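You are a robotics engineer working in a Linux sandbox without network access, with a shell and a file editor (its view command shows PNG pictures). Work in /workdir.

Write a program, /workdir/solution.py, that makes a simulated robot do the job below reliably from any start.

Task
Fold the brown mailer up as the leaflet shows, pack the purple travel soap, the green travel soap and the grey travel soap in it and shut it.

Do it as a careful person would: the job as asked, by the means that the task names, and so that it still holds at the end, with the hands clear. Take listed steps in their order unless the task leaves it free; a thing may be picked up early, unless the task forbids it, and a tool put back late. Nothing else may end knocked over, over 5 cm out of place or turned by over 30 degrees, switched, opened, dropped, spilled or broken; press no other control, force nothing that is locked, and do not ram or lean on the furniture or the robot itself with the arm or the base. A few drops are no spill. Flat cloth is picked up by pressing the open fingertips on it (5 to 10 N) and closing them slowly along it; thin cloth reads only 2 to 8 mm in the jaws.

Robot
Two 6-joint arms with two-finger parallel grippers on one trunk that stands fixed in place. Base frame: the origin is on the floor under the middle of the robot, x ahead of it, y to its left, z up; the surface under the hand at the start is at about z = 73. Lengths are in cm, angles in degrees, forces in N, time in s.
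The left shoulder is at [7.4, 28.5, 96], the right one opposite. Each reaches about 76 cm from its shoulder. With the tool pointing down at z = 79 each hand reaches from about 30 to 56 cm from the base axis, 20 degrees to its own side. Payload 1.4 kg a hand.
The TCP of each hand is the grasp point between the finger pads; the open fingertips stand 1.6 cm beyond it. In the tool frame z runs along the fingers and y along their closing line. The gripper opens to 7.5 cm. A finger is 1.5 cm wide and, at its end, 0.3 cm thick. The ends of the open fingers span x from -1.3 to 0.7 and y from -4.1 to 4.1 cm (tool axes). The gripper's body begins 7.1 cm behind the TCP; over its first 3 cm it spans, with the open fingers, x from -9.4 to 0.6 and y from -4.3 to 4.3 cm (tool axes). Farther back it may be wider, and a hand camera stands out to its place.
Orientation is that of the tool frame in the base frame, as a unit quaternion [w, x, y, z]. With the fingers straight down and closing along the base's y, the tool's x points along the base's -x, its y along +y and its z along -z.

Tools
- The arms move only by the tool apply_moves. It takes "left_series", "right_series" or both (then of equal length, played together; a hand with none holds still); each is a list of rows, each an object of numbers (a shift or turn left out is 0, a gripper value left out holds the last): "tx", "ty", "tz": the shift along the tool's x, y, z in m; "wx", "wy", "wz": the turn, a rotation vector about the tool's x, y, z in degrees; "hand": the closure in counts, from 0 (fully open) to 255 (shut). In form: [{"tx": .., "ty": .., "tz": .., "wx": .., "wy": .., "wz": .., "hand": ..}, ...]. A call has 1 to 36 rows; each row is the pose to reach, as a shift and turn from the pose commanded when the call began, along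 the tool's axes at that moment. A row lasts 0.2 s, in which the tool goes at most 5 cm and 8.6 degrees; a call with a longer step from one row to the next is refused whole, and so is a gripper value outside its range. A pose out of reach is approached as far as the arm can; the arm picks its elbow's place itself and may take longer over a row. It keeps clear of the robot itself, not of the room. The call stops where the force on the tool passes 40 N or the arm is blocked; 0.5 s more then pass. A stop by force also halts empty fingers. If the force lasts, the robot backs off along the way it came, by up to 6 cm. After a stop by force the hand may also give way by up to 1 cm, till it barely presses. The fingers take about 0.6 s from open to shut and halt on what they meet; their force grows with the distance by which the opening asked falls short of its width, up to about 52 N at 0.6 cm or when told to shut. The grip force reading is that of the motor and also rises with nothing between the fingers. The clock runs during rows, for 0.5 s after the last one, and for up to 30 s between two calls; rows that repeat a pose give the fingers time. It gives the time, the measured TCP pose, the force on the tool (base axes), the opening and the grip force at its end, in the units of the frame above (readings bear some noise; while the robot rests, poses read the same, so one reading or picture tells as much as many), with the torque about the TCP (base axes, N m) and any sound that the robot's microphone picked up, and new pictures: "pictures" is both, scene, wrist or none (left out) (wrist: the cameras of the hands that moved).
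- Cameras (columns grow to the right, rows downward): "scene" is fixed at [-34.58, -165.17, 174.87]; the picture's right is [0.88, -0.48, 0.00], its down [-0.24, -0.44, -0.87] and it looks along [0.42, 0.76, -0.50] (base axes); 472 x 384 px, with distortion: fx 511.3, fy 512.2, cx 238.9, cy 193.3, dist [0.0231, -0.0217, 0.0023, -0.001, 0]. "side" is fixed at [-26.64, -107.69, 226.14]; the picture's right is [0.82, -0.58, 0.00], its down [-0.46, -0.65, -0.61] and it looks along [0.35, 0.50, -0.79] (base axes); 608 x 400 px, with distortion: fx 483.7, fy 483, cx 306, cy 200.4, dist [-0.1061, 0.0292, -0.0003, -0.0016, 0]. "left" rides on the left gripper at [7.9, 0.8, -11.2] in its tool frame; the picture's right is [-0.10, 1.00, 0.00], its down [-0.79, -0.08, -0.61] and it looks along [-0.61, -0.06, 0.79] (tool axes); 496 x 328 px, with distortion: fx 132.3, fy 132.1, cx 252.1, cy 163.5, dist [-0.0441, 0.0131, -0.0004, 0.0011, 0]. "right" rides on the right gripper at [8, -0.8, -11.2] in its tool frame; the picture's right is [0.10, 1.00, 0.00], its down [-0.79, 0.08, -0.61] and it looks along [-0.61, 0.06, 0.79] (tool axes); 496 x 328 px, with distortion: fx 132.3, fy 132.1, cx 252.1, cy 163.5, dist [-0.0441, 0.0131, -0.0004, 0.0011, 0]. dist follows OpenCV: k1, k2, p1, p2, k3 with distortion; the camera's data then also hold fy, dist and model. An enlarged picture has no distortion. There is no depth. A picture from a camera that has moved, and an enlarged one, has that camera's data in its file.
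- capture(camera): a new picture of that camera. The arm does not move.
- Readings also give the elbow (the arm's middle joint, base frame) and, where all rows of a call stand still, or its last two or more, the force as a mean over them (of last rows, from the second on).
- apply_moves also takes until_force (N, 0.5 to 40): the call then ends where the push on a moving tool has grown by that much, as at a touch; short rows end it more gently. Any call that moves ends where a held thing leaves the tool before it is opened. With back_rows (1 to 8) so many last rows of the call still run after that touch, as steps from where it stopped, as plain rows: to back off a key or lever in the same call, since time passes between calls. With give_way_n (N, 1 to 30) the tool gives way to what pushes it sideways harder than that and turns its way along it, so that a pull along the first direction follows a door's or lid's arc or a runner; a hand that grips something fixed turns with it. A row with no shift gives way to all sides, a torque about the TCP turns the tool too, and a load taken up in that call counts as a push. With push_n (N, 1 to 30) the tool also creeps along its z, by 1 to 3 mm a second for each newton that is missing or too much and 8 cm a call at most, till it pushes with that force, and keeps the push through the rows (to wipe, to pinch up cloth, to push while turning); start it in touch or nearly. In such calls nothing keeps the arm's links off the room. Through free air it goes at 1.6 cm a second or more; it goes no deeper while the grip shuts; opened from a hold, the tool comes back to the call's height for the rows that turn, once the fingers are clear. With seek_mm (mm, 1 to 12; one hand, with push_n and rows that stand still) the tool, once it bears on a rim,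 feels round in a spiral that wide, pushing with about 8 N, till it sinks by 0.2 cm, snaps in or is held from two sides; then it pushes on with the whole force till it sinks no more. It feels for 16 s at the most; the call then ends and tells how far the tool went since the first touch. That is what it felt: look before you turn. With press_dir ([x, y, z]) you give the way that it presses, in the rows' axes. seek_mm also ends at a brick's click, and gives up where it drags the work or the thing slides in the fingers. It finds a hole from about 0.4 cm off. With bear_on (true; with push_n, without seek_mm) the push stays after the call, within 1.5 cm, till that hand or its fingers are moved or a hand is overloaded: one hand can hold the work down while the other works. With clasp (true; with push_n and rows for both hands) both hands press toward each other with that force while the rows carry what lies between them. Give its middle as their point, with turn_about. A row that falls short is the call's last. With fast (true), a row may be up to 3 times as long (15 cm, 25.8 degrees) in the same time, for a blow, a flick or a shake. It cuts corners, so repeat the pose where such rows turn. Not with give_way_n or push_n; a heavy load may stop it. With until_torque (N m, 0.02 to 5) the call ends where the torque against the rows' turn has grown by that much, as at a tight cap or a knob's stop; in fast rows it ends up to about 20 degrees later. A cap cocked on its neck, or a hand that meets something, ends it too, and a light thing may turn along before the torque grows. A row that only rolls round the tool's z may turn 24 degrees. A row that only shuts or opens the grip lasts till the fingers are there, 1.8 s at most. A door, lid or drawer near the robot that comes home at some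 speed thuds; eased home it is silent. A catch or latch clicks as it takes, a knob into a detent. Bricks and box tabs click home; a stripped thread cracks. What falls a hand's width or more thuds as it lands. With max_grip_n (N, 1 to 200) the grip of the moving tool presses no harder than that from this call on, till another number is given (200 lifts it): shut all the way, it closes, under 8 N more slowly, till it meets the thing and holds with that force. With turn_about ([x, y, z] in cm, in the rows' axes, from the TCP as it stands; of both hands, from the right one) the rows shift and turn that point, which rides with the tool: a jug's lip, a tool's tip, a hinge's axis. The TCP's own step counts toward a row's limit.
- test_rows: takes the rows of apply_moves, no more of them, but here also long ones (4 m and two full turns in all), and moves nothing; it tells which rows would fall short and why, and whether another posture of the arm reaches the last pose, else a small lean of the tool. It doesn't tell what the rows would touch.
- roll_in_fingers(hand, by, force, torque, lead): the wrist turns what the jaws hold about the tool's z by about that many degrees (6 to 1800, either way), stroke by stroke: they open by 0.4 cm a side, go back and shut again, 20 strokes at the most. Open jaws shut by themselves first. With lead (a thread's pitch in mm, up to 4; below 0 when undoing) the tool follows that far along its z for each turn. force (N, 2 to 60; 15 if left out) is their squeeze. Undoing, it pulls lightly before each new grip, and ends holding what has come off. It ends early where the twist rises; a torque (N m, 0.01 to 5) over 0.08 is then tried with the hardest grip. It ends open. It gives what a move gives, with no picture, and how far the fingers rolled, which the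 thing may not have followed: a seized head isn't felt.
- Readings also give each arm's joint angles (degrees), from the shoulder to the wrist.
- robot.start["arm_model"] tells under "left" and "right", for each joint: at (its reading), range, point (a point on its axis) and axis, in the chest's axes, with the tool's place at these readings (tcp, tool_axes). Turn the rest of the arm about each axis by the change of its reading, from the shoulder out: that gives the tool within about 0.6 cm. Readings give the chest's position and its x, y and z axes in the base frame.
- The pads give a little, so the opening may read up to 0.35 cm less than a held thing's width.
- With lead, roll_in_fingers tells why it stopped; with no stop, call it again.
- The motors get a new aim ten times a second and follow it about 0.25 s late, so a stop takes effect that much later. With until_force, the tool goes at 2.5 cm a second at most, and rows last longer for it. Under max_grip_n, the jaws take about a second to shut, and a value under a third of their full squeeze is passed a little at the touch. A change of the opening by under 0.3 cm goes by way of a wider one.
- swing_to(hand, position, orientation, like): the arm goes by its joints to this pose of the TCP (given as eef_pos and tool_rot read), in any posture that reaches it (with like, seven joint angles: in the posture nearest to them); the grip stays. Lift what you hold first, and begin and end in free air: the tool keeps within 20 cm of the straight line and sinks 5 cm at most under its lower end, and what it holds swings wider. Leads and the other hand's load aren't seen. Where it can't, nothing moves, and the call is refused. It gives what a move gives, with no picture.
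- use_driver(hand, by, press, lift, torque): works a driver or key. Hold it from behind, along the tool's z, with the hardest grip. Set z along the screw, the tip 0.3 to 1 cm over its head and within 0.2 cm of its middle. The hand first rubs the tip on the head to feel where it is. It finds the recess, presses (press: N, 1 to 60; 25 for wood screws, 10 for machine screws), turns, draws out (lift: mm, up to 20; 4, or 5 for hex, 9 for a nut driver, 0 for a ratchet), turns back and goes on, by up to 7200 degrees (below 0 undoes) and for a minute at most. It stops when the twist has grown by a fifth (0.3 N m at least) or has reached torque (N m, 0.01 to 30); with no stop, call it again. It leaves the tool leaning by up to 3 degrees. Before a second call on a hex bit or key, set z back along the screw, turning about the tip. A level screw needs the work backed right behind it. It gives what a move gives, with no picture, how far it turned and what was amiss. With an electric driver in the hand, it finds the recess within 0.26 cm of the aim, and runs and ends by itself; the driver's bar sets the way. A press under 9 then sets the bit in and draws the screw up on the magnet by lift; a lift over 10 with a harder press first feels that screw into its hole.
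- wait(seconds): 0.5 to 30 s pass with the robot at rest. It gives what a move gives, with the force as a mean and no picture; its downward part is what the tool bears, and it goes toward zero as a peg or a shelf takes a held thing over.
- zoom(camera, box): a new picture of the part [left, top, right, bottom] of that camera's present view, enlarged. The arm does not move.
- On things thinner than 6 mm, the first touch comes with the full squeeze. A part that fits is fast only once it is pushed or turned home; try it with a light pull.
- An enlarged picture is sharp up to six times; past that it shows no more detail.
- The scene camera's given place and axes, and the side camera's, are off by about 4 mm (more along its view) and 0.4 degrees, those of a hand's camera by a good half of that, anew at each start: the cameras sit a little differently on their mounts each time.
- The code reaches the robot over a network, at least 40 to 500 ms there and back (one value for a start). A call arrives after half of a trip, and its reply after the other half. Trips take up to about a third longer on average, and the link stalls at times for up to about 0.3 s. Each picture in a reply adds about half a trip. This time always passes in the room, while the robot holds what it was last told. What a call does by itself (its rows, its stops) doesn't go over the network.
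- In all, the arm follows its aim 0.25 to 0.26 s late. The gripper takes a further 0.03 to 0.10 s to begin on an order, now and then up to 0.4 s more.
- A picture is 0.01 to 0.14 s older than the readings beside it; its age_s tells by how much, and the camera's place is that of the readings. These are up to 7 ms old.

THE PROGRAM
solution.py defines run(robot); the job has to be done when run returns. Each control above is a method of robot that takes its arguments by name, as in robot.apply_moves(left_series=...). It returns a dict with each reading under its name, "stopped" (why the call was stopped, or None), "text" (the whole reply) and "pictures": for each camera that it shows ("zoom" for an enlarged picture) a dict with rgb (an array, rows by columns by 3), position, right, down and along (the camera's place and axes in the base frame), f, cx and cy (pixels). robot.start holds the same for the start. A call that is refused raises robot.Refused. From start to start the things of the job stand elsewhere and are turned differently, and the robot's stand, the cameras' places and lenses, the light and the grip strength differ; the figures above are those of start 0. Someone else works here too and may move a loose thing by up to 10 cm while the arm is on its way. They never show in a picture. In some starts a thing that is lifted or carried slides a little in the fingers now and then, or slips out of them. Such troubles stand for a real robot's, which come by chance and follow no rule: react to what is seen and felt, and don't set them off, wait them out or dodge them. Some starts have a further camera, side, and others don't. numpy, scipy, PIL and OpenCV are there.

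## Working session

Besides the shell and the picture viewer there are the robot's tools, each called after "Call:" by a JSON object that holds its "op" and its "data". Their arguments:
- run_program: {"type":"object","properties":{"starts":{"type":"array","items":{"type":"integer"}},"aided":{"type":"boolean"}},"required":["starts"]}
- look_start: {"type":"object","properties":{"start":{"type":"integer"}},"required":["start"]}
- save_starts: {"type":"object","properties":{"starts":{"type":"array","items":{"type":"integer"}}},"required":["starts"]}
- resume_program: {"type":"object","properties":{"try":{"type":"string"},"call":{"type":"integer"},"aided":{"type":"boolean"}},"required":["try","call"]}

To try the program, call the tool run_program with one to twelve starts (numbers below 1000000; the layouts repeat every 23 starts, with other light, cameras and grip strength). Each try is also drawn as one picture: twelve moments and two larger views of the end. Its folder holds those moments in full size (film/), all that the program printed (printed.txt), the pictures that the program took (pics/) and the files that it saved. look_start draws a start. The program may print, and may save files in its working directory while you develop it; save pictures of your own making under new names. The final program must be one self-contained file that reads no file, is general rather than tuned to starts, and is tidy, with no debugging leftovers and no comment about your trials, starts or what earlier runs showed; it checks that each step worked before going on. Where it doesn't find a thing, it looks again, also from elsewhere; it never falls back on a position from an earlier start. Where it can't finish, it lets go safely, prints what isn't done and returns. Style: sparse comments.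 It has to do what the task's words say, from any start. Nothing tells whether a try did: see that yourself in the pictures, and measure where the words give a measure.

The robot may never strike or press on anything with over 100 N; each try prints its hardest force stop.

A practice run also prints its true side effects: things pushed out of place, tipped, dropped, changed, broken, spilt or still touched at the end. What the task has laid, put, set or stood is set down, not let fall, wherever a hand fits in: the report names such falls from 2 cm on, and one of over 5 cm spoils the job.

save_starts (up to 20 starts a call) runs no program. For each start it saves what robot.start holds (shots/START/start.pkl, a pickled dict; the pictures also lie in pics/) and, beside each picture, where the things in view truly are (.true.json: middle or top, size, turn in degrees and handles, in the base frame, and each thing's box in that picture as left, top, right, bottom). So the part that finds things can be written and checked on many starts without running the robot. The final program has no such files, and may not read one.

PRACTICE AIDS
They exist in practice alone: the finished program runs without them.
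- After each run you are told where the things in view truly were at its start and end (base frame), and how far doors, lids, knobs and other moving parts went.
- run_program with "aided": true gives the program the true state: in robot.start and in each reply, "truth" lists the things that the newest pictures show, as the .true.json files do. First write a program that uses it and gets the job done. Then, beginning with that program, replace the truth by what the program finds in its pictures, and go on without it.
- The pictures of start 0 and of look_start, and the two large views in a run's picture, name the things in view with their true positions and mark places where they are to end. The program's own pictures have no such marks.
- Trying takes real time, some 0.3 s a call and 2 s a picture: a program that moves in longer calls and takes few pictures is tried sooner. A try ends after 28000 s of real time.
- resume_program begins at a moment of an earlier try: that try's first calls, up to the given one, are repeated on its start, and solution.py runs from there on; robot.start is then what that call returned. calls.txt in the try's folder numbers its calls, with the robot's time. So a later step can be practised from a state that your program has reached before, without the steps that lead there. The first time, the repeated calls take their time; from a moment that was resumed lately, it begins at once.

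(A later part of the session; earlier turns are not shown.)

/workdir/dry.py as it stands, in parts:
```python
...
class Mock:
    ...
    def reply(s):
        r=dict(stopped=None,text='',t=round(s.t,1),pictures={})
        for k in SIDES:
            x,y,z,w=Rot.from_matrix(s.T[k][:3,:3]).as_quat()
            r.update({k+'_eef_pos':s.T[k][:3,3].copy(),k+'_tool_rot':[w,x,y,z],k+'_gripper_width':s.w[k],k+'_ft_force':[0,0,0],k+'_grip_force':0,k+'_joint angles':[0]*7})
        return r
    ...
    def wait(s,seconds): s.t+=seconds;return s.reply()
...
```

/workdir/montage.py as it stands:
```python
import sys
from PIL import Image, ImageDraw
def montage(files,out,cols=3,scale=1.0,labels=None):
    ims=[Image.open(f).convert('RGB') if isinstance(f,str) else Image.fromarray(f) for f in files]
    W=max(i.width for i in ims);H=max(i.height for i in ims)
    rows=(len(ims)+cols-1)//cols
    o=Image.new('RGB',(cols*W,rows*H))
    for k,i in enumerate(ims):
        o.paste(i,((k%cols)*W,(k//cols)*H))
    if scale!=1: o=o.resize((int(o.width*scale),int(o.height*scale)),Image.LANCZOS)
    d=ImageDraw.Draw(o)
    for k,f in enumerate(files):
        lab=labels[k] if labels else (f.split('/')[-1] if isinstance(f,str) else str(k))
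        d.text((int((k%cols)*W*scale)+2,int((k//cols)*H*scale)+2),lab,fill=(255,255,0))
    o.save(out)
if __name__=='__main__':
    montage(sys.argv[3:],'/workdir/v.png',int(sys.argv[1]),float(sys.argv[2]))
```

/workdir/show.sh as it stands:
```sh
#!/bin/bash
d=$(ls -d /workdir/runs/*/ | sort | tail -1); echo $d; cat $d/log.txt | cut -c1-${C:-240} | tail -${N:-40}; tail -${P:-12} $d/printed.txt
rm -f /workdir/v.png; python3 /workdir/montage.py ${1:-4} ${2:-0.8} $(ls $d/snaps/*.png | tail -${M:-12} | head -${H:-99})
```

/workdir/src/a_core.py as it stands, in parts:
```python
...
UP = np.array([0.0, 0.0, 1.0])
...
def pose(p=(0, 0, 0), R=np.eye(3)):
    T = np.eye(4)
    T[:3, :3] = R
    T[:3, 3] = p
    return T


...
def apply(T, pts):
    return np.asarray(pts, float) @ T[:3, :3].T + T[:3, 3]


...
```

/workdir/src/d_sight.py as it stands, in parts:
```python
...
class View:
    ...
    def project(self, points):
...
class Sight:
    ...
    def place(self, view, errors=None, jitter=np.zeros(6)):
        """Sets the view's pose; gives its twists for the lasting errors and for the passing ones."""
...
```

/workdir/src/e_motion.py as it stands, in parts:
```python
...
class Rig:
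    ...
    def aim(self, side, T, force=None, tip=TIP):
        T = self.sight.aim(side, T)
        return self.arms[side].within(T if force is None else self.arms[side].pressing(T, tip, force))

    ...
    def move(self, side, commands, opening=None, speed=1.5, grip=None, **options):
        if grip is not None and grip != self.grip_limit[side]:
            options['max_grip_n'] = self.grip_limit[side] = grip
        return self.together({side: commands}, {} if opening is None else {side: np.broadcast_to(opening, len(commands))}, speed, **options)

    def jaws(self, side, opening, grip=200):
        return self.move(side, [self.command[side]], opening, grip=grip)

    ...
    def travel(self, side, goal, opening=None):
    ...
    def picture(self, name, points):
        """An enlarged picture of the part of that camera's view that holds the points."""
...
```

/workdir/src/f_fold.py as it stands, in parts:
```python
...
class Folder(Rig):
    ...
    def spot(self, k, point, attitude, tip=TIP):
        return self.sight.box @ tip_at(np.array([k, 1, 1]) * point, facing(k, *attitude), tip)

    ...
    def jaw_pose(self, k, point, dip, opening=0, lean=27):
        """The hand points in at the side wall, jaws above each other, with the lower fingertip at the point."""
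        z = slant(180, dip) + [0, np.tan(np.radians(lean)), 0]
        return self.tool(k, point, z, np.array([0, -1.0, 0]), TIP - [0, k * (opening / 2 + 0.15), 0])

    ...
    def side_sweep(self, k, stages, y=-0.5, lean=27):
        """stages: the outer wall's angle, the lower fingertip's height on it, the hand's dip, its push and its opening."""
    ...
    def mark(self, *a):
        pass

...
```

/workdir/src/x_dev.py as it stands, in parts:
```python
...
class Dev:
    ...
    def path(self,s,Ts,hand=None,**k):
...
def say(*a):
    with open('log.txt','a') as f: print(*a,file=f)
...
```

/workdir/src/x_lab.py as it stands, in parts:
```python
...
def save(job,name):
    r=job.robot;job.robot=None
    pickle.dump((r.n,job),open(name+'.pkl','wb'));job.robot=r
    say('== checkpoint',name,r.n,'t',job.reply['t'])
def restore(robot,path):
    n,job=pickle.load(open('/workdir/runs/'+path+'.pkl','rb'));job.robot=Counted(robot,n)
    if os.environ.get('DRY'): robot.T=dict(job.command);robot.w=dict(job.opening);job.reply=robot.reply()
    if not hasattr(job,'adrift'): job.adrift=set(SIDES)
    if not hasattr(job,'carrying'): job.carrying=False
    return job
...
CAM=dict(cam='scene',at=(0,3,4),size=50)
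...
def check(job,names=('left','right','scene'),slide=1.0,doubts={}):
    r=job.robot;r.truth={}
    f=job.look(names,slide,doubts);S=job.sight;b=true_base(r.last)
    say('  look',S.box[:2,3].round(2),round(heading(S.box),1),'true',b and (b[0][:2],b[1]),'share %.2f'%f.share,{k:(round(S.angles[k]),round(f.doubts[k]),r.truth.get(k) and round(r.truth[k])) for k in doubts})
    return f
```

```bash
cd /workdir; N=40 M=8 C=200 ./show.sh 4 0.75
```

```text
/workdir/runs/067_start14/
# 330 (90, 2, 90, 0, 3.9) ([42.2, 0.8], 73.1, -86.0, 0) {'innerR': 80, 'ear_bL': 87, 'outerR': 90, 'ear_bR': 90, 'topR': 71, 'ear_fR': 90, 'ear_fL': 70, 'wingL': 1, 'back': 87}
      tip [8.76 1.64 3.16] F [-1.2  1.5 -4.6] w 3.67
# 332 (90, 1.3, 90, 0, 1.15) ([42.3, 0.9], 73.1, -85.0, 0) {'outerR': 90, 'innerR': 109, 'ear_bL': 87, 'ear_bR': 90, 'topR': 69, 'ear_fR': 90, 'ear_fL': 70, 'wingL': 1, 'back': 87}
      tip [9.92 2.05 2.21] F [-0.7  1.7 -4.2] w 1.15
# 334 f8 ([42.3, 0.9], 73.2, -85.0, 0) {'outerR': 90, 'innerR': 109, 'ear_bL': 87, 'ear_bR': 90, 'ear_fR': 90, 'topR': 69, 'ear_fL': 70, 'wingL': 1, 'back': 87}
      tip [9.94 1.89 1.8 ] F [ -0.6   3.9 -11.8] w 1.15
[-2.4, -1.5, 11.4]
# 336 f18 ([42.3, 0.9], 73.2, -85.0, 0) {'outerR': 90, 'innerR': 109, 'ear_bL': 87, 'ear_bR': 90, 'ear_fR': 90, 'topR': 70, 'ear_fL': 70, 'wingL': 1, 'back': 87}
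      tip [10.01  1.8   1.65] F [ -0.4   5.6 -20.3] w 1.15
[-1.4, -1.7, 20.4]
# 338 f28 ([42.3, 0.9], 73.2, -85.0, 0) {'outerR': 90, 'innerR': 108, 'ear_bL': 87, 'ear_bR': 90, 'ear_fR': 90, 'topR': 70, 'ear_fL': 70, 'wingL': 1, 'back': 87}
      tip [10.13  1.58  1.37] F [ -0.2   6.3 -24.9] w 1.15
[-2.4, -0.1, 26.4]
   ! 339 apply_moves stopped in row 1 (right hand): the force on the tool passed its limit at 40 N (the readings are from after the stop); the commanded pose is now the measured one ['stopped in row 1
# 340 shut ([42.4, 1.0], 73.2, -85.0, 0) {'outerR': 90, 'innerR': 111, 'ear_bL': 88, 'ear_bR': 90, 'ear_fR': 90, 'topR': 69, 'ear_fL': 69, 'wingL': 1, 'back': 86}
      tip [9.85 2.02 1.95] F [0. 0. 0.] w 0.84
# 342 3 ([42.4, 0.7], 73.2, -85.0, 0) {'outerR': 89, 'innerR': 100, 'ear_bL': 87, 'ear_bR': 89, 'ear_fR': 89, 'topR': 65, 'ear_fL': 69, 'wingL': 1, 'back': 86}
      tip [9.61 2.08 2.04] F [ 0.2  0.2 -0.4] w 3.07
# 344 up ([42.3, 0.5], 73.3, -85.0, 1) {'topR': 44, 'ear_bL': 87, 'innerR': 75, 'outerR': 84, 'ear_fL': 69, 'ear_fR': 88, 'ear_bR': 89, 'wingR': 1, 'wingL': 1}
      tip [10.18  0.73  7.71] F [ 0.4 -1.1  4.1] w 2.98
```

View /workdir/v.png

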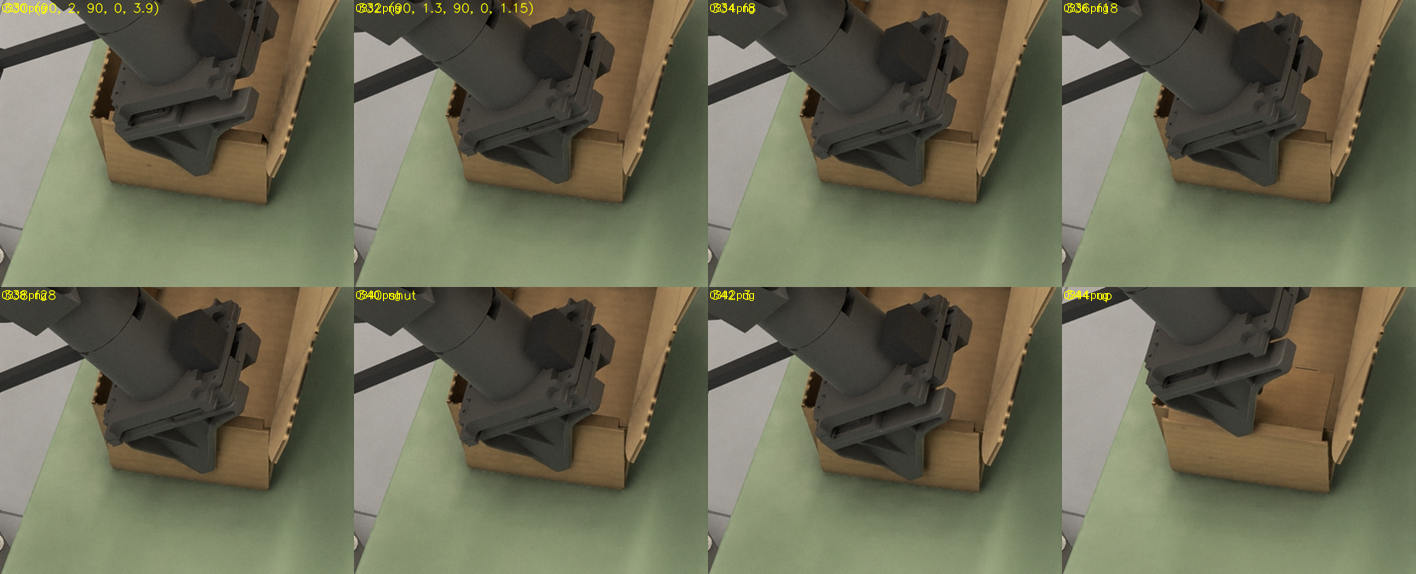

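```bash
cd /workdir; cat > solution.py <<'E'
import sys
sys.path.insert(0,'/workdir/src')
from x_lab import *
def rect(j,side,tag,origin,u,v,size=(9,6)):
    """Rectified picture of a plane given in box coordinates."""
    B=j.sight.box;origin,u,v=map(np.array,(origin,u,v))
    P=apply(B,[origin+a*u*size[0]/2+b*v*size[1]/2 for a in(-1,1) for b in(-1,1)])
    w=j.picture(side,P)
    if w is None: return say('none',tag)
    j.sight.place(w,jitter=j.sight.local.get(side,np.zeros(6)))
    a,b=np.meshgrid(np.arange(-size[0]*30,size[0]*30)/60,-np.arange(-size[1]*30,size[1]*30)/60)
    uv=w.project(apply(B,origin+a[...,None]*u+b[...,None]*v)).astype(np.float32)
    im=cv2.remap(w.picture['rgb'],uv[...,0],uv[...,1],cv2.INTER_CUBIC)
    for t in range(0,im.shape[0],30): im[t,:8 if t%60 else 16]=255
    for t in range(0,im.shape[1],30): im[:8 if t%60 else 16,t]=255
    os.makedirs('snaps',exist_ok=True);cv2.imwrite('snaps/%04d.png'%j.robot.n,im[...,::-1]);cv2.imwrite('snaps/%04db.png'%j.robot.n,w.picture['rgb'][...,::-1])
def run(robot):
    j=restore(robot,'063_start14/roof');S=j.sight
    j.travel('left',j.spot(-1,[13,0,9],(180,85,0)),7.5)
    check(j,doubts={'back':5,'front':8})
    rect(j,'left','slot',[-10,0,.3],[0,1,0],[-1,0,0],(10,4))
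    j.travel('left',j.spot(-1,[26,0,4],(180,75,0)),7.5)
    check(j,doubts={'back':5,'front':8})
    rect(j,'left','tab',[-25.5,0,.3],[0,1,0],[-1,0,0],(10,4))
E
python3 dry.py 14
```

```text
robot time 5 cpu 1
```

Call:
{"op": "resume_program", "data": {"try": "063_start14", "call": 312, "aided": true}}

```text
start 14: the program ran to its end; ended at 543 s after 11 calls; force stops 0; side effects: none; picture: runs/068_start14/film.png
truly, at the start (base frame, cm): brown mailer middle [46.9, -2.9, 73.1], turned -85.0 degrees; travel soap middle [42.4, 25.9, 73.9], turned 11.0 degrees; brown mailer inside top [47.3, -2.8, 73.3], turned -85.0 degrees; travel soap middle [54.5, 37.3, 73.9], turned 102.0 degrees; travel soap middle [49.8, -45.8, 73.9], turned -98.0 degrees; brown mailer left front ear middle [36.9, 8.7, 73.1], turned to -0.0 degrees (shut 90.0, open 0.0); brown mailer left wall top middle [45.2, 15.0, 73.1], turned to 0.0 degrees (shut 90.0, open 0.0); brown mailer left inner wall middle [44.9, 19.0, 73.1], turned to 0.0 degrees (shut 90.0, open 0.0); brown mailer left outer wall middle [45.6, 11.1, 73.1], turned to -0.0 degrees (shut 90.0, open 0.0); brown mailer front wall middle [37.9, -3.7, 73.1], turned to -0.0 degrees (shut 90.0, open 0.0); brown mailer right front ear middle [39.1, -16.0, 73.1], turned to -0.0 degrees (shut 90.0, open 0.0); brown mailer left back ear middle [54.6, 10.3, 73.1], turned to 0.0 degrees (shut 90.0, open 0.0); brown mailer right outer wall middle [48.1, -16.8, 73.1], turned to -0.0 degrees (shut 90.0, open 0.0); brown mailer right wall top middle [48.5, -20.8, 73.1], turned to 0.0 degrees (shut 90.0, open 0.0); brown mailer right inner wall middle [48.8, -24.7, 73.1], turned to 0.0 degrees (shut 90.0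, open 0.0); brown mailer back wall middle [55.9, -2.0, 73.1], turned to -0.0 degrees (shut 90.0, open 0.0)
truly, at the end (base frame, cm): brown mailer middle [40.8, 0.8, 73.1], turned -89.0 degrees; travel soap middle [42.0, 46.9, 73.9], turned 11.0 degrees; brown mailer inside top [41.2, 0.8, 73.3], turned -89.0 degrees; travel soap middle [54.5, 37.3, 73.9], turned 102.0 degrees; travel soap middle [49.8, -45.8, 73.9], turned -98.0 degrees; brown mailer right inner wall middle [41.1, -13.0, 82.6], turned to 35.7 degrees (shut 90.0, open 0.0); brown mailer left inner wall middle [40.4, 22.7, 73.2], turned to 0.0 degrees (shut 90.0, open 0.0); brown mailer right wall top middle [41.1, -14.4, 79.0], turned to 30.5 degrees (shut 90.0, open 0.0); brown mailer left wall top middle [40.4, 18.7, 73.2], turned to 0.1 degrees (shut 90.0, open 0.0); brown mailer right front ear middle [37.5, -9.4, 76.9], turned to 88.2 degrees (shut 90.0, open 0.0); brown mailer right outer wall middle [41.1, -12.0, 75.9], turned to 48.9 degrees (shut 90.0, open 0.0); brown mailer left outer wall middle [40.5, 14.8, 73.2], turned to 0.3 degrees (shut 90.0, open 0.0); brown mailer right back ear middle [45.7, -10.0, 77.3], turned to 68.1 degrees (shut 90.0, open 0.0); brown mailer right lid wing middle [52.2, -10.9, 84.2], turned to 1.4 degrees (shut 90.0, open 0.0); brown mailer left front ear middle [37.0, 11.5, 76.9], turned to 69.6 degrees (shut 90.0, open 0.0); brown mailer left back ear middle [45.4, 11.9, 77.2], turned to 64.0 degrees (shut 90.0, open 0.0)
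truly, parts that move: brown mailer left front ear turns from 90 (shut) to 0 (open) degrees: -0 at the start, -0 to 69.7 on the way, 69.6 at the end; brown mailer left wall top turns from 90 (shut) to 0 (open) degrees: 0 at the start, 0 to 0.1 on the way, 0.1 at the end; brown mailer left inner wall turns from 90 (shut) to 0 (open) degrees: 0 at the start, 0 to 0 on the way, 0 at the end; brown mailer left outer wall turns from 90 (shut) to 0 (open) degrees: -0 at the start, -0 to 0.6 on the way, 0.3 at the end; brown mailer front wall turns from 90 (shut) to 0 (open) degrees: -0 at the start, -0 to 86.9 on the way, 82.5 at the end; brown mailer right front ear turns from 90 (shut) to 0 (open) degrees: -0 at the start, -0 to 89.4 on the way, 88.2 at the end; brown mailer left back ear turns from 90 (shut) to 0 (open) degrees: 0 at the start, 0 to 64 on the way, 64 at the end; brown mailer right outer wall turns from 90 (shut) to 0 (open) degrees: -0 at the start, -0 to 89.1 on the way, 48.9 at the end
```

```bash
cd /workdir; N=40 M=8 C=200 ./show.sh 2 1
```

```text
/workdir/runs/068_start14/
  look [40.91  0.78] -88.8 true ([40.8, 0.8], -89.0) share 0.88 {'back': (68, 0, None), 'front': (83, 1, None)}
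  look [40.94  0.8 ] -88.9 true ([40.8, 0.8], -89.0) share 0.88 {'back': (68, 0, None), 'front': (83, 1, None)}
```

View /workdir/v.png

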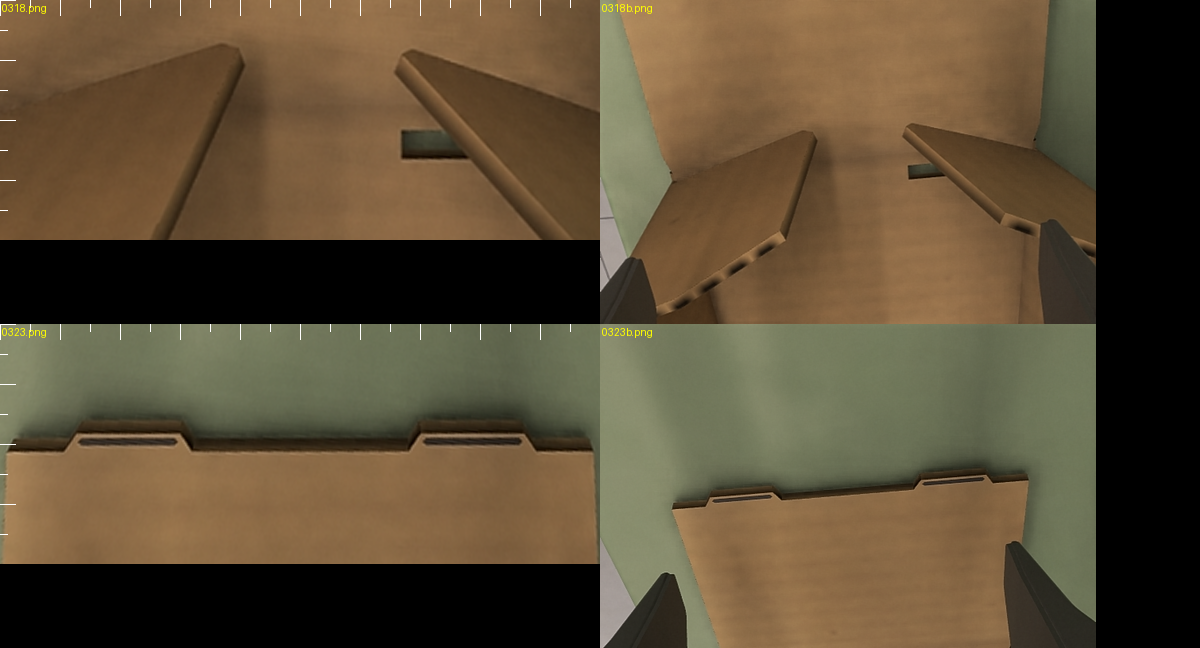

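```bash
cd /workdir; cat > solution.py <<'E'
import sys
sys.path.insert(0,'/workdir/src')
from x_lab import *
DRY=os.environ.get('DRY')
CAM.update(cam='scene',at=(9,0,5),size=16)
def run(robot):
    j=restore(robot,'065_start14/half');S=j.sight
    j.side_sweep(1,[(90,5.5,78,2,6.6),(90,4.3,90,1,6.2),(90,3,90,0,5.2),(90,2,90,0,3.9)],1.0,32)
    j.side_sweep(1,[(90,1.5,90,0,2.4),(90,1.3,90,0,1.6)],1.5,36)
    j.jaws('right',0,grip=6);j.wait(1);j.mark('6N','right');say(j.robot.truth['topR'],j.robot.truth['innerR'],j.reply['right_grip_force'])
    for f in (8,16,24):
        j.move('right',[j.aim('right',j.jaw_pose(1,[10.33,1.5,1.1],90,0.4,36),-f*UP,np.array([0.6,0,-7.1]))]);j.mark('f%d'%f,'right');say(j.robot.truth['topR'],j.robot.truth['innerR'],j.reply['right_ft_force'])
    j.move('right',[j.aim('right',j.jaw_pose(1,[10.33,1.5,1.3],90,0.4,36))])
    j.jaws('right',3);j.mark('3','right')
E
python3 dry.py 14
```

```text
robot time 5 cpu 0Traceback (most recent call last):
  File "/workdir/dry.py", line 44, in <module>
    try: runpy.run_path('/workdir/solution.py')['run'](m)
         ~~~~~~~~~~~~~~~~~~~~~~~~~~~~~~~~~~~~~~~~~~~~~^^^
  File "/workdir/solution.py", line 10, in run
    j.jaws('right',0,grip=6);j.wait(1);j.mark('6N','right');say(j.robot.truth['topR'],j.robot.truth['innerR'],j.reply['right_grip_force'])
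                                                                ~~~~~~~~~~~~~^^^^^^^^
KeyError: 'topR'
```

Call:
{"op": "resume_program", "data": {"try": "065_start14", "call": 328, "aided": true}}

```text
start 14: the program ran to its end; ended at 573 s after 16 calls; force stops 0; side effects: parcel left back ear is still touched; parcel right roll is still touched; picture: runs/069_start14/film.png
truly, at the start (base frame, cm): brown mailer middle [46.9, -2.9, 73.1], turned -85.0 degrees; travel soap middle [42.4, 25.9, 73.9], turned 11.0 degrees; brown mailer inside top [47.3, -2.8, 73.3], turned -85.0 degrees; travel soap middle [54.5, 37.3, 73.9], turned 102.0 degrees; travel soap middle [49.8, -45.8, 73.9], turned -98.0 degrees; brown mailer left front ear middle [36.9, 8.7, 73.1], turned to -0.0 degrees (shut 90.0, open 0.0); brown mailer left wall top middle [45.2, 15.0, 73.1], turned to 0.0 degrees (shut 90.0, open 0.0); brown mailer left inner wall middle [44.9, 19.0, 73.1], turned to 0.0 degrees (shut 90.0, open 0.0); brown mailer left outer wall middle [45.6, 11.1, 73.1], turned to -0.0 degrees (shut 90.0, open 0.0); brown mailer front wall middle [37.9, -3.7, 73.1], turned to -0.0 degrees (shut 90.0, open 0.0); brown mailer right front ear middle [39.1, -16.0, 73.1], turned to -0.0 degrees (shut 90.0, open 0.0); brown mailer left back ear middle [54.6, 10.3, 73.1], turned to 0.0 degrees (shut 90.0, open 0.0); brown mailer right outer wall middle [48.1, -16.8, 73.1], turned to -0.0 degrees (shut 90.0, open 0.0); brown mailer right wall top middle [48.5, -20.8, 73.1], turned to 0.0 degrees (shut 90.0, open 0.0); brown mailer right inner wall middle [48.8, -24.7, 73.1], turned to 0.0 degrees (shut 90.0, open 0.0); brown mailer back wall middle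 [55.9, -2.0, 73.1], turned to -0.0 degrees (shut 90.0, open 0.0)
truly, at the end (base frame, cm): brown mailer middle [42.3, 0.9, 73.1], turned -86.0 degrees; travel soap middle [42.0, 46.9, 73.9], turned 11.0 degrees; travel soap middle [54.5, 37.3, 73.9], turned 102.0 degrees; travel soap middle [49.8, -45.8, 73.9], turned -98.0 degrees; brown mailer right outer wall middle [43.1, -9.4, 76.8], turned to 89.7 degrees (shut 90.0, open 0.0); brown mailer right inner wall middle [43.0, -8.7, 77.0], turned to 99.7 degrees (shut 90.0, open 0.0); brown mailer left back ear middle [44.6, 11.2, 76.8], turned to 87.7 degrees (shut 90.0, open 0.0); brown mailer right back ear middle [46.2, -8.8, 76.8], turned to 89.5 degrees (shut 90.0, open 0.0); brown mailer right front ear middle [39.6, -9.3, 76.9], turned to 89.5 degrees (shut 90.0, open 0.0); brown mailer right wall top middle [43.0, -9.1, 80.5], turned to 79.6 degrees (shut 90.0, open 0.0); brown mailer left front ear middle [37.8, 11.5, 76.9], turned to 69.4 degrees (shut 90.0, open 0.0); brown mailer left outer wall middle [41.2, 14.9, 73.2], turned to 0.3 degrees (shut 90.0, open 0.0); brown mailer left wall top middle [40.9, 18.9, 73.2], turned to 0.1 degrees (shut 90.0, open 0.0); brown mailer left lid wing middle [48.3, 13.4, 85.5], turned to 1.2 degrees (shut 90.0, open 0.0); brown mailer back wall middle [47.8, 1.4, 76.8], turned to 87.2 degrees (shut 90.0, open 0.0); brown mailer right lid wing middle [50.1, -10.4, 85.5], turned to 1.2 degrees (shut 90.0, open 0.0)
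truly, parts that move: brown mailer left front ear turns from 90 (shut) to 0 (open) degrees: -0 at the start, -0 to 69.5 on the way, 69.4 at the end; brown mailer left wall top turns from 90 (shut) to 0 (open) degrees: 0 at the start, 0 to 0.1 on the way, 0.1 at the end; brown mailer left inner wall turns from 90 (shut) to 0 (open) degrees: 0 at the start, 0 to 0 on the way, 0 at the end; brown mailer left outer wall turns from 90 (shut) to 0 (open) degrees: -0 at the start, -0 to 0.4 on the way, 0.3 at the end; brown mailer front wall turns from 90 (shut) to 0 (open) degrees: -0 at the start, -0 to -0 on the way, -0 at the end; brown mailer right front ear turns from 90 (shut) to 0 (open) degrees: -0 at the start, -0 to 90 on the way, 89.5 at the end; brown mailer left back ear turns from 90 (shut) to 0 (open) degrees: 0 at the start, 0 to 90.7 on the way, 87.7 at the end; brown mailer right outer wall turns from 90 (shut) to 0 (open) degrees: -0 at the start, -0 to 90.3 on the way, 89.7 at the end
```

```bash
cd /workdir; N=40 M=8 C=200 ./show.sh 4 0.75
```

```text
/workdir/runs/069_start14/
# 330 (90, 2, 90, 0, 3.9) ([42.2, 0.9], 73.1, -85.0, 0) {'innerR': 78, 'ear_bL': 88, 'outerR': 88, 'ear_bR': 89, 'topR': 70, 'ear_fR': 89, 'ear_fL': 70, 'wingL': 1, 'back': 87}
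      tip [8.49 1.55 3.18] F [-1.1  1.9 -5.3] w 3.84
# 332 (90, 1.3, 90, 0, 1.6) ([42.2, 1.0], 73.2, -86.0, 0) {'innerR': 101, 'outerR': 90, 'ear_bL': 88, 'ear_bR': 89, 'topR': 73, 'ear_fR': 89, 'ear_fL': 70, 'wingL': 1, 'back': 87}
      tip [9.68 1.82 2.26] F [-0.7  1.8 -4.4] w 1.63
# 335 6N ([42.3, 1.0], 73.2, -86.0, 0) {'outerR': 90, 'innerR': 110, 'ear_bL': 88, 'ear_bR': 90, 'ear_fR': 90, 'topR': 70, 'ear_fL': 70, 'wingL': 1, 'back': 87}
      tip [9.86 1.8  2.24] F [-0.9  1.6 -4.4] w 0.91
69.5 110.5 7.0
# 337 f8 ([42.3, 1.0], 73.2, -86.0, 0) {'outerR': 90, 'innerR': 110, 'ear_bL': 88, 'ear_bR': 90, 'ear_fR': 90, 'topR': 70, 'ear_fL': 70, 'wingL': 1, 'back': 87}
      tip [9.98 1.81 2.04] F [ -1.    4.4 -13.5] w 0.94
69.7 110.4 [-3.9, -0.6, 10.0]
# 339 f16 ([42.2, 1.0], 73.2, -86.0, 0) {'outerR': 90, 'innerR': 105, 'ear_bL': 88, 'ear_bR': 90, 'ear_fR': 90, 'topR': 76, 'ear_fL': 70, 'wingL': 1, 'back': 87}
      tip [10.    1.74  1.52] F [ -0.3   3.8 -17.5] w 0.94
75.5 104.7 [-0.7, -0.9, 15.7]
# 341 f24 ([42.2, 1.0], 73.2, -86.0, 0) {'outerR': 90, 'innerR': 100, 'ear_bL': 88, 'ear_bR': 90, 'ear_fR': 90, 'topR': 80, 'ear_fL': 70, 'wingL': 1, 'back': 87}
      tip [10.06  1.49  1.28] F [ -0.1   5.3 -24.4] w 0.94
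80.0 100.3 [-1.1, -0.6, 23.1]
# 344 3 ([42.3, 0.9], 73.1, -86.0, 0) {'outerR': 90, 'innerR': 100, 'ear_bL': 88, 'ear_bR': 90, 'ear_fR': 90, 'topR': 80, 'ear_fL': 69, 'wingL': 1, 'back': 87}
      tip [9.83 1.78 1.64] F [-0.3  0.3 -1.8] w 3.02
```

```bash
cd /workdir; cat > solution.py <<'E'
import sys
sys.path.insert(0,'/workdir/src')
from x_lab import *
DRY=os.environ.get('DRY')
CAM.update(cam='scene',at=(9,0,5),size=16)
def run(robot):
    j=restore(robot,'065_start14/half');S=j.sight
    j.side_sweep(1,[(90,5.5,78,2,6.6),(90,4.3,90,1,6.2),(90,3,90,0,5.2),(90,2,90,0,3.9)],1.0,32)
    j.side_sweep(1,[(90,1.5,90,0,2.4),(90,1.3,90,0,1.6)],1.5,36)
    j.jaws('right',0,grip=6)
    def bear(f,w=None):
        j.move('right',[j.aim('right',j.jaw_pose(1,[10.33,1.5,1.1],90,0.4,36),-f*UP,np.array([0.6,0,-7.1]))],w);j.mark('f%d'%f,'right');say(j.robot.truth.get('topR'),j.robot.truth.get('innerR'),j.reply['right_ft_force'])
    bear(20);bear(20,1.6);bear(28,1.6);j.wait(3);bear(0,1.6)
    j.jaws('right',3);j.mark('3','right')
    j.jaws('left',3);j.move('left',[pose(8*UP)@j.command['left']]);j.mark('left free')
    S.angles.update(outerR=90,topR=85,innerR=95,ear_bR=90,ear_fR=90,ear_bL=64)
    check(j,doubts={'back':5,'lid':5,'front':8})
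    save(j,'lockedR')
E
python3 dry.py 14
```

```text
== checkpoint lockedR 350 t 12.8
robot time 13 cpu 1
```

Call:
{"op": "resume_program", "data": {"try": "065_start14", "call": 328, "aided": true}}

```text
start 14: the program ran to its end; ended at 579 s after 22 calls; force stops 0; side effects: parcel right roll is still touched; picture: runs/070_start14/film.png
truly, at the start (base frame, cm): brown mailer middle [46.9, -2.9, 73.1], turned -85.0 degrees; travel soap middle [42.4, 25.9, 73.9], turned 11.0 degrees; brown mailer inside top [47.3, -2.8, 73.3], turned -85.0 degrees; travel soap middle [54.5, 37.3, 73.9], turned 102.0 degrees; travel soap middle [49.8, -45.8, 73.9], turned -98.0 degrees; brown mailer left front ear middle [36.9, 8.7, 73.1], turned to -0.0 degrees (shut 90.0, open 0.0); brown mailer left wall top middle [45.2, 15.0, 73.1], turned to 0.0 degrees (shut 90.0, open 0.0); brown mailer left inner wall middle [44.9, 19.0, 73.1], turned to 0.0 degrees (shut 90.0, open 0.0); brown mailer left outer wall middle [45.6, 11.1, 73.1], turned to -0.0 degrees (shut 90.0, open 0.0); brown mailer front wall middle [37.9, -3.7, 73.1], turned to -0.0 degrees (shut 90.0, open 0.0); brown mailer right front ear middle [39.1, -16.0, 73.1], turned to -0.0 degrees (shut 90.0, open 0.0); brown mailer left back ear middle [54.6, 10.3, 73.1], turned to 0.0 degrees (shut 90.0, open 0.0); brown mailer right outer wall middle [48.1, -16.8, 73.1], turned to -0.0 degrees (shut 90.0, open 0.0); brown mailer right wall top middle [48.5, -20.8, 73.1], turned to 0.0 degrees (shut 90.0, open 0.0); brown mailer right inner wall middle [48.8, -24.7, 73.1], turned to 0.0 degrees (shut 90.0, open 0.0); brown mailer back wall middle [55.9, -2.0, 73.1], turned to -0.0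 degrees (shut 90.0, open 0.0)
truly, at the end (base frame, cm): brown mailer middle [42.3, 0.9, 73.2], turned -86.0 degrees; travel soap middle [42.0, 46.9, 73.9], turned 11.0 degrees; travel soap middle [54.5, 37.3, 73.9], turned 102.0 degrees; travel soap middle [49.8, -45.8, 73.9], turned -98.0 degrees; brown mailer right inner wall middle [43.0, -8.8, 76.9], turned to 94.9 degrees (shut 90.0, open 0.0); brown mailer right outer wall middle [43.1, -9.5, 76.8], turned to 89.6 degrees (shut 90.0, open 0.0); brown mailer right back ear middle [46.2, -8.9, 76.8], turned to 89.5 degrees (shut 90.0, open 0.0); brown mailer right front ear middle [39.6, -9.4, 76.9], turned to 89.7 degrees (shut 90.0, open 0.0); brown mailer right wall top middle [43.1, -9.1, 80.5], turned to 84.5 degrees (shut 90.0, open 0.0); brown mailer left lid wing middle [48.3, 13.3, 85.5], turned to 1.2 degrees (shut 90.0, open 0.0); brown mailer left back ear middle [44.8, 12.1, 76.8], turned to 64.2 degrees (shut 90.0, open 0.0); brown mailer left front ear middle [37.9, 11.4, 76.9], turned to 69.4 degrees (shut 90.0, open 0.0); brown mailer back wall middle [47.8, 1.3, 76.8], turned to 87.3 degrees (shut 90.0, open 0.0); brown mailer front wall middle [36.5, 0.4, 76.7], turned to 82.9 degrees (shut 90.0, open 0.0); brown mailer right lid wing middle [50.2, -10.5, 85.5], turned to 1.2 degrees (shut 90.0, open 0.0); brown mailer lid middle [49.3, 1.4, 85.5], turned to -11.6 degrees (shut 90.0, open 0.0)
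truly, parts that move: brown mailer left front ear turns from 90 (shut) to 0 (open) degrees: -0 at the start, -0 to 69.5 on the way, 69.4 at the end; brown mailer left wall top turns from 90 (shut) to 0 (open) degrees: 0 at the start, 0 to 0.1 on the way, 0.1 at the end; brown mailer left inner wall turns from 90 (shut) to 0 (open) degrees: 0 at the start, 0 to 0 on the way, 0 at the end; brown mailer left outer wall turns from 90 (shut) to 0 (open) degrees: -0 at the start, -0 to 0.4 on the way, 0.2 at the end; brown mailer front wall turns from 90 (shut) to 0 (open) degrees: -0 at the start, -0 to 82.9 on the way, 82.9 at the end; brown mailer right front ear turns from 90 (shut) to 0 (open) degrees: -0 at the start, -0 to 90 on the way, 89.7 at the end; brown mailer left back ear turns from 90 (shut) to 0 (open) degrees: 0 at the start, 0 to 90.7 on the way, 64.2 at the end; brown mailer right outer wall turns from 90 (shut) to 0 (open) degrees: -0 at the start, -0 to 90.3 on the way, 89.6 at the end
```

```bash
cd /workdir; N=40 M=8 C=200 ./show.sh 4 0.75
```

```text
/workdir/runs/070_start14/
# 330 (90, 2, 90, 0, 3.9) ([42.2, 1.0], 73.2, -86.0, 0) {'innerR': 85, 'outerR': 90, 'ear_bL': 88, 'ear_bR': 90, 'topR': 72, 'ear_fR': 90, 'ear_fL': 70, 'wingL': 1, 'back': 87}
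      tip [8.44 1.6  3.26] F [-0.8  1.4 -4.9] w 3.96
# 332 (90, 1.3, 90, 0, 1.6) ([42.3, 1.0], 73.2, -86.0, 0) {'outerR': 90, 'innerR': 105, 'ear_bL': 88, 'ear_bR': 90, 'ear_fR': 89, 'topR': 69, 'ear_fL': 70, 'wingL': 1, 'back': 87}
      tip [9.66 1.84 2.12] F [-0.6  1.3 -3.5] w 1.58
# 335 f20 ([42.3, 1.0], 73.2, -86.0, 0) {'outerR': 90, 'innerR': 102, 'ear_bL': 88, 'ear_bR': 90, 'ear_fR': 90, 'topR': 78, 'ear_fL': 70, 'wingL': 1, 'back': 87}
      tip [10.06  1.64  1.4 ] F [ -0.2   4.4 -20.7] w 0.94
78.1 102.2 [-1.5, -0.2, 21.5]
   ! 336 apply_moves None ['heard: click, click']
# 337 f20 ([42.3, 0.9], 73.1, -85.0, 0) {'innerR': 99, 'outerR': 90, 'ear_bL': 87, 'ear_bR': 90, 'ear_fR': 90, 'topR': 80, 'ear_fL': 70, 'wingL': 1, 'back': 87}
      tip [9.86 1.61 1.36] F [  0.1   4.3 -20.3] w 1.63
80.5 98.8 [-1.9, 0.7, 20.4]
# 339 f28 ([42.3, 0.9], 73.1, -85.0, 0) {'innerR': 98, 'outerR': 90, 'ear_bL': 87, 'ear_bR': 90, 'ear_fR': 90, 'topR': 82, 'ear_fL': 70, 'wingL': 1, 'back': 87}
      tip [10.01  1.33  1.14] F [  0.3   4.9 -24.1] w 1.63
81.9 97.5 [-1.2, 0.5, 22.6]
# 342 f0 ([42.3, 0.9], 73.1, -85.0, 0) {'innerR': 95, 'outerR': 90, 'ear_bL': 87, 'ear_bR': 90, 'ear_fR': 90, 'topR': 84, 'ear_fL': 69, 'wingL': 1, 'back': 87}
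      tip [9.75 1.86 1.59] F [-0.1  0.3 -1.9] w 1.63
84.5 94.9 [-1.3, -0.9, 1.2]
# 344 3 ([42.3, 0.9], 73.1, -85.0, 0) {'innerR': 95, 'outerR': 90, 'ear_bL': 87, 'ear_bR': 90, 'ear_fR': 90, 'topR': 84, 'ear_fL': 69, 'wingL': 1, 'back': 87}
      tip [9.73 1.86 1.58] F [-0.1  0.3 -1.9] w 3.02
# 347 left free ([42.3, 0.9], 73.2, -86.0, 0) {'innerR': 95, 'outerR': 90, 'ear_bR': 90, 'ear_fR': 90, 'topR': 84, 'wingL': 1, 'ear_bL': 64, 'ear_fL': 69, 'back': 87, 'front': 83, 'wingR': 1}
  look [42.39  0.84] -85.5 true ([42.3, 0.9], -86.0) share 0.90 {'back': (88, 1, 87), 'lid': (-13, 1, None), 'front': (85, 5, 83)}
== checkpoint lockedR 350 t 578.6
```

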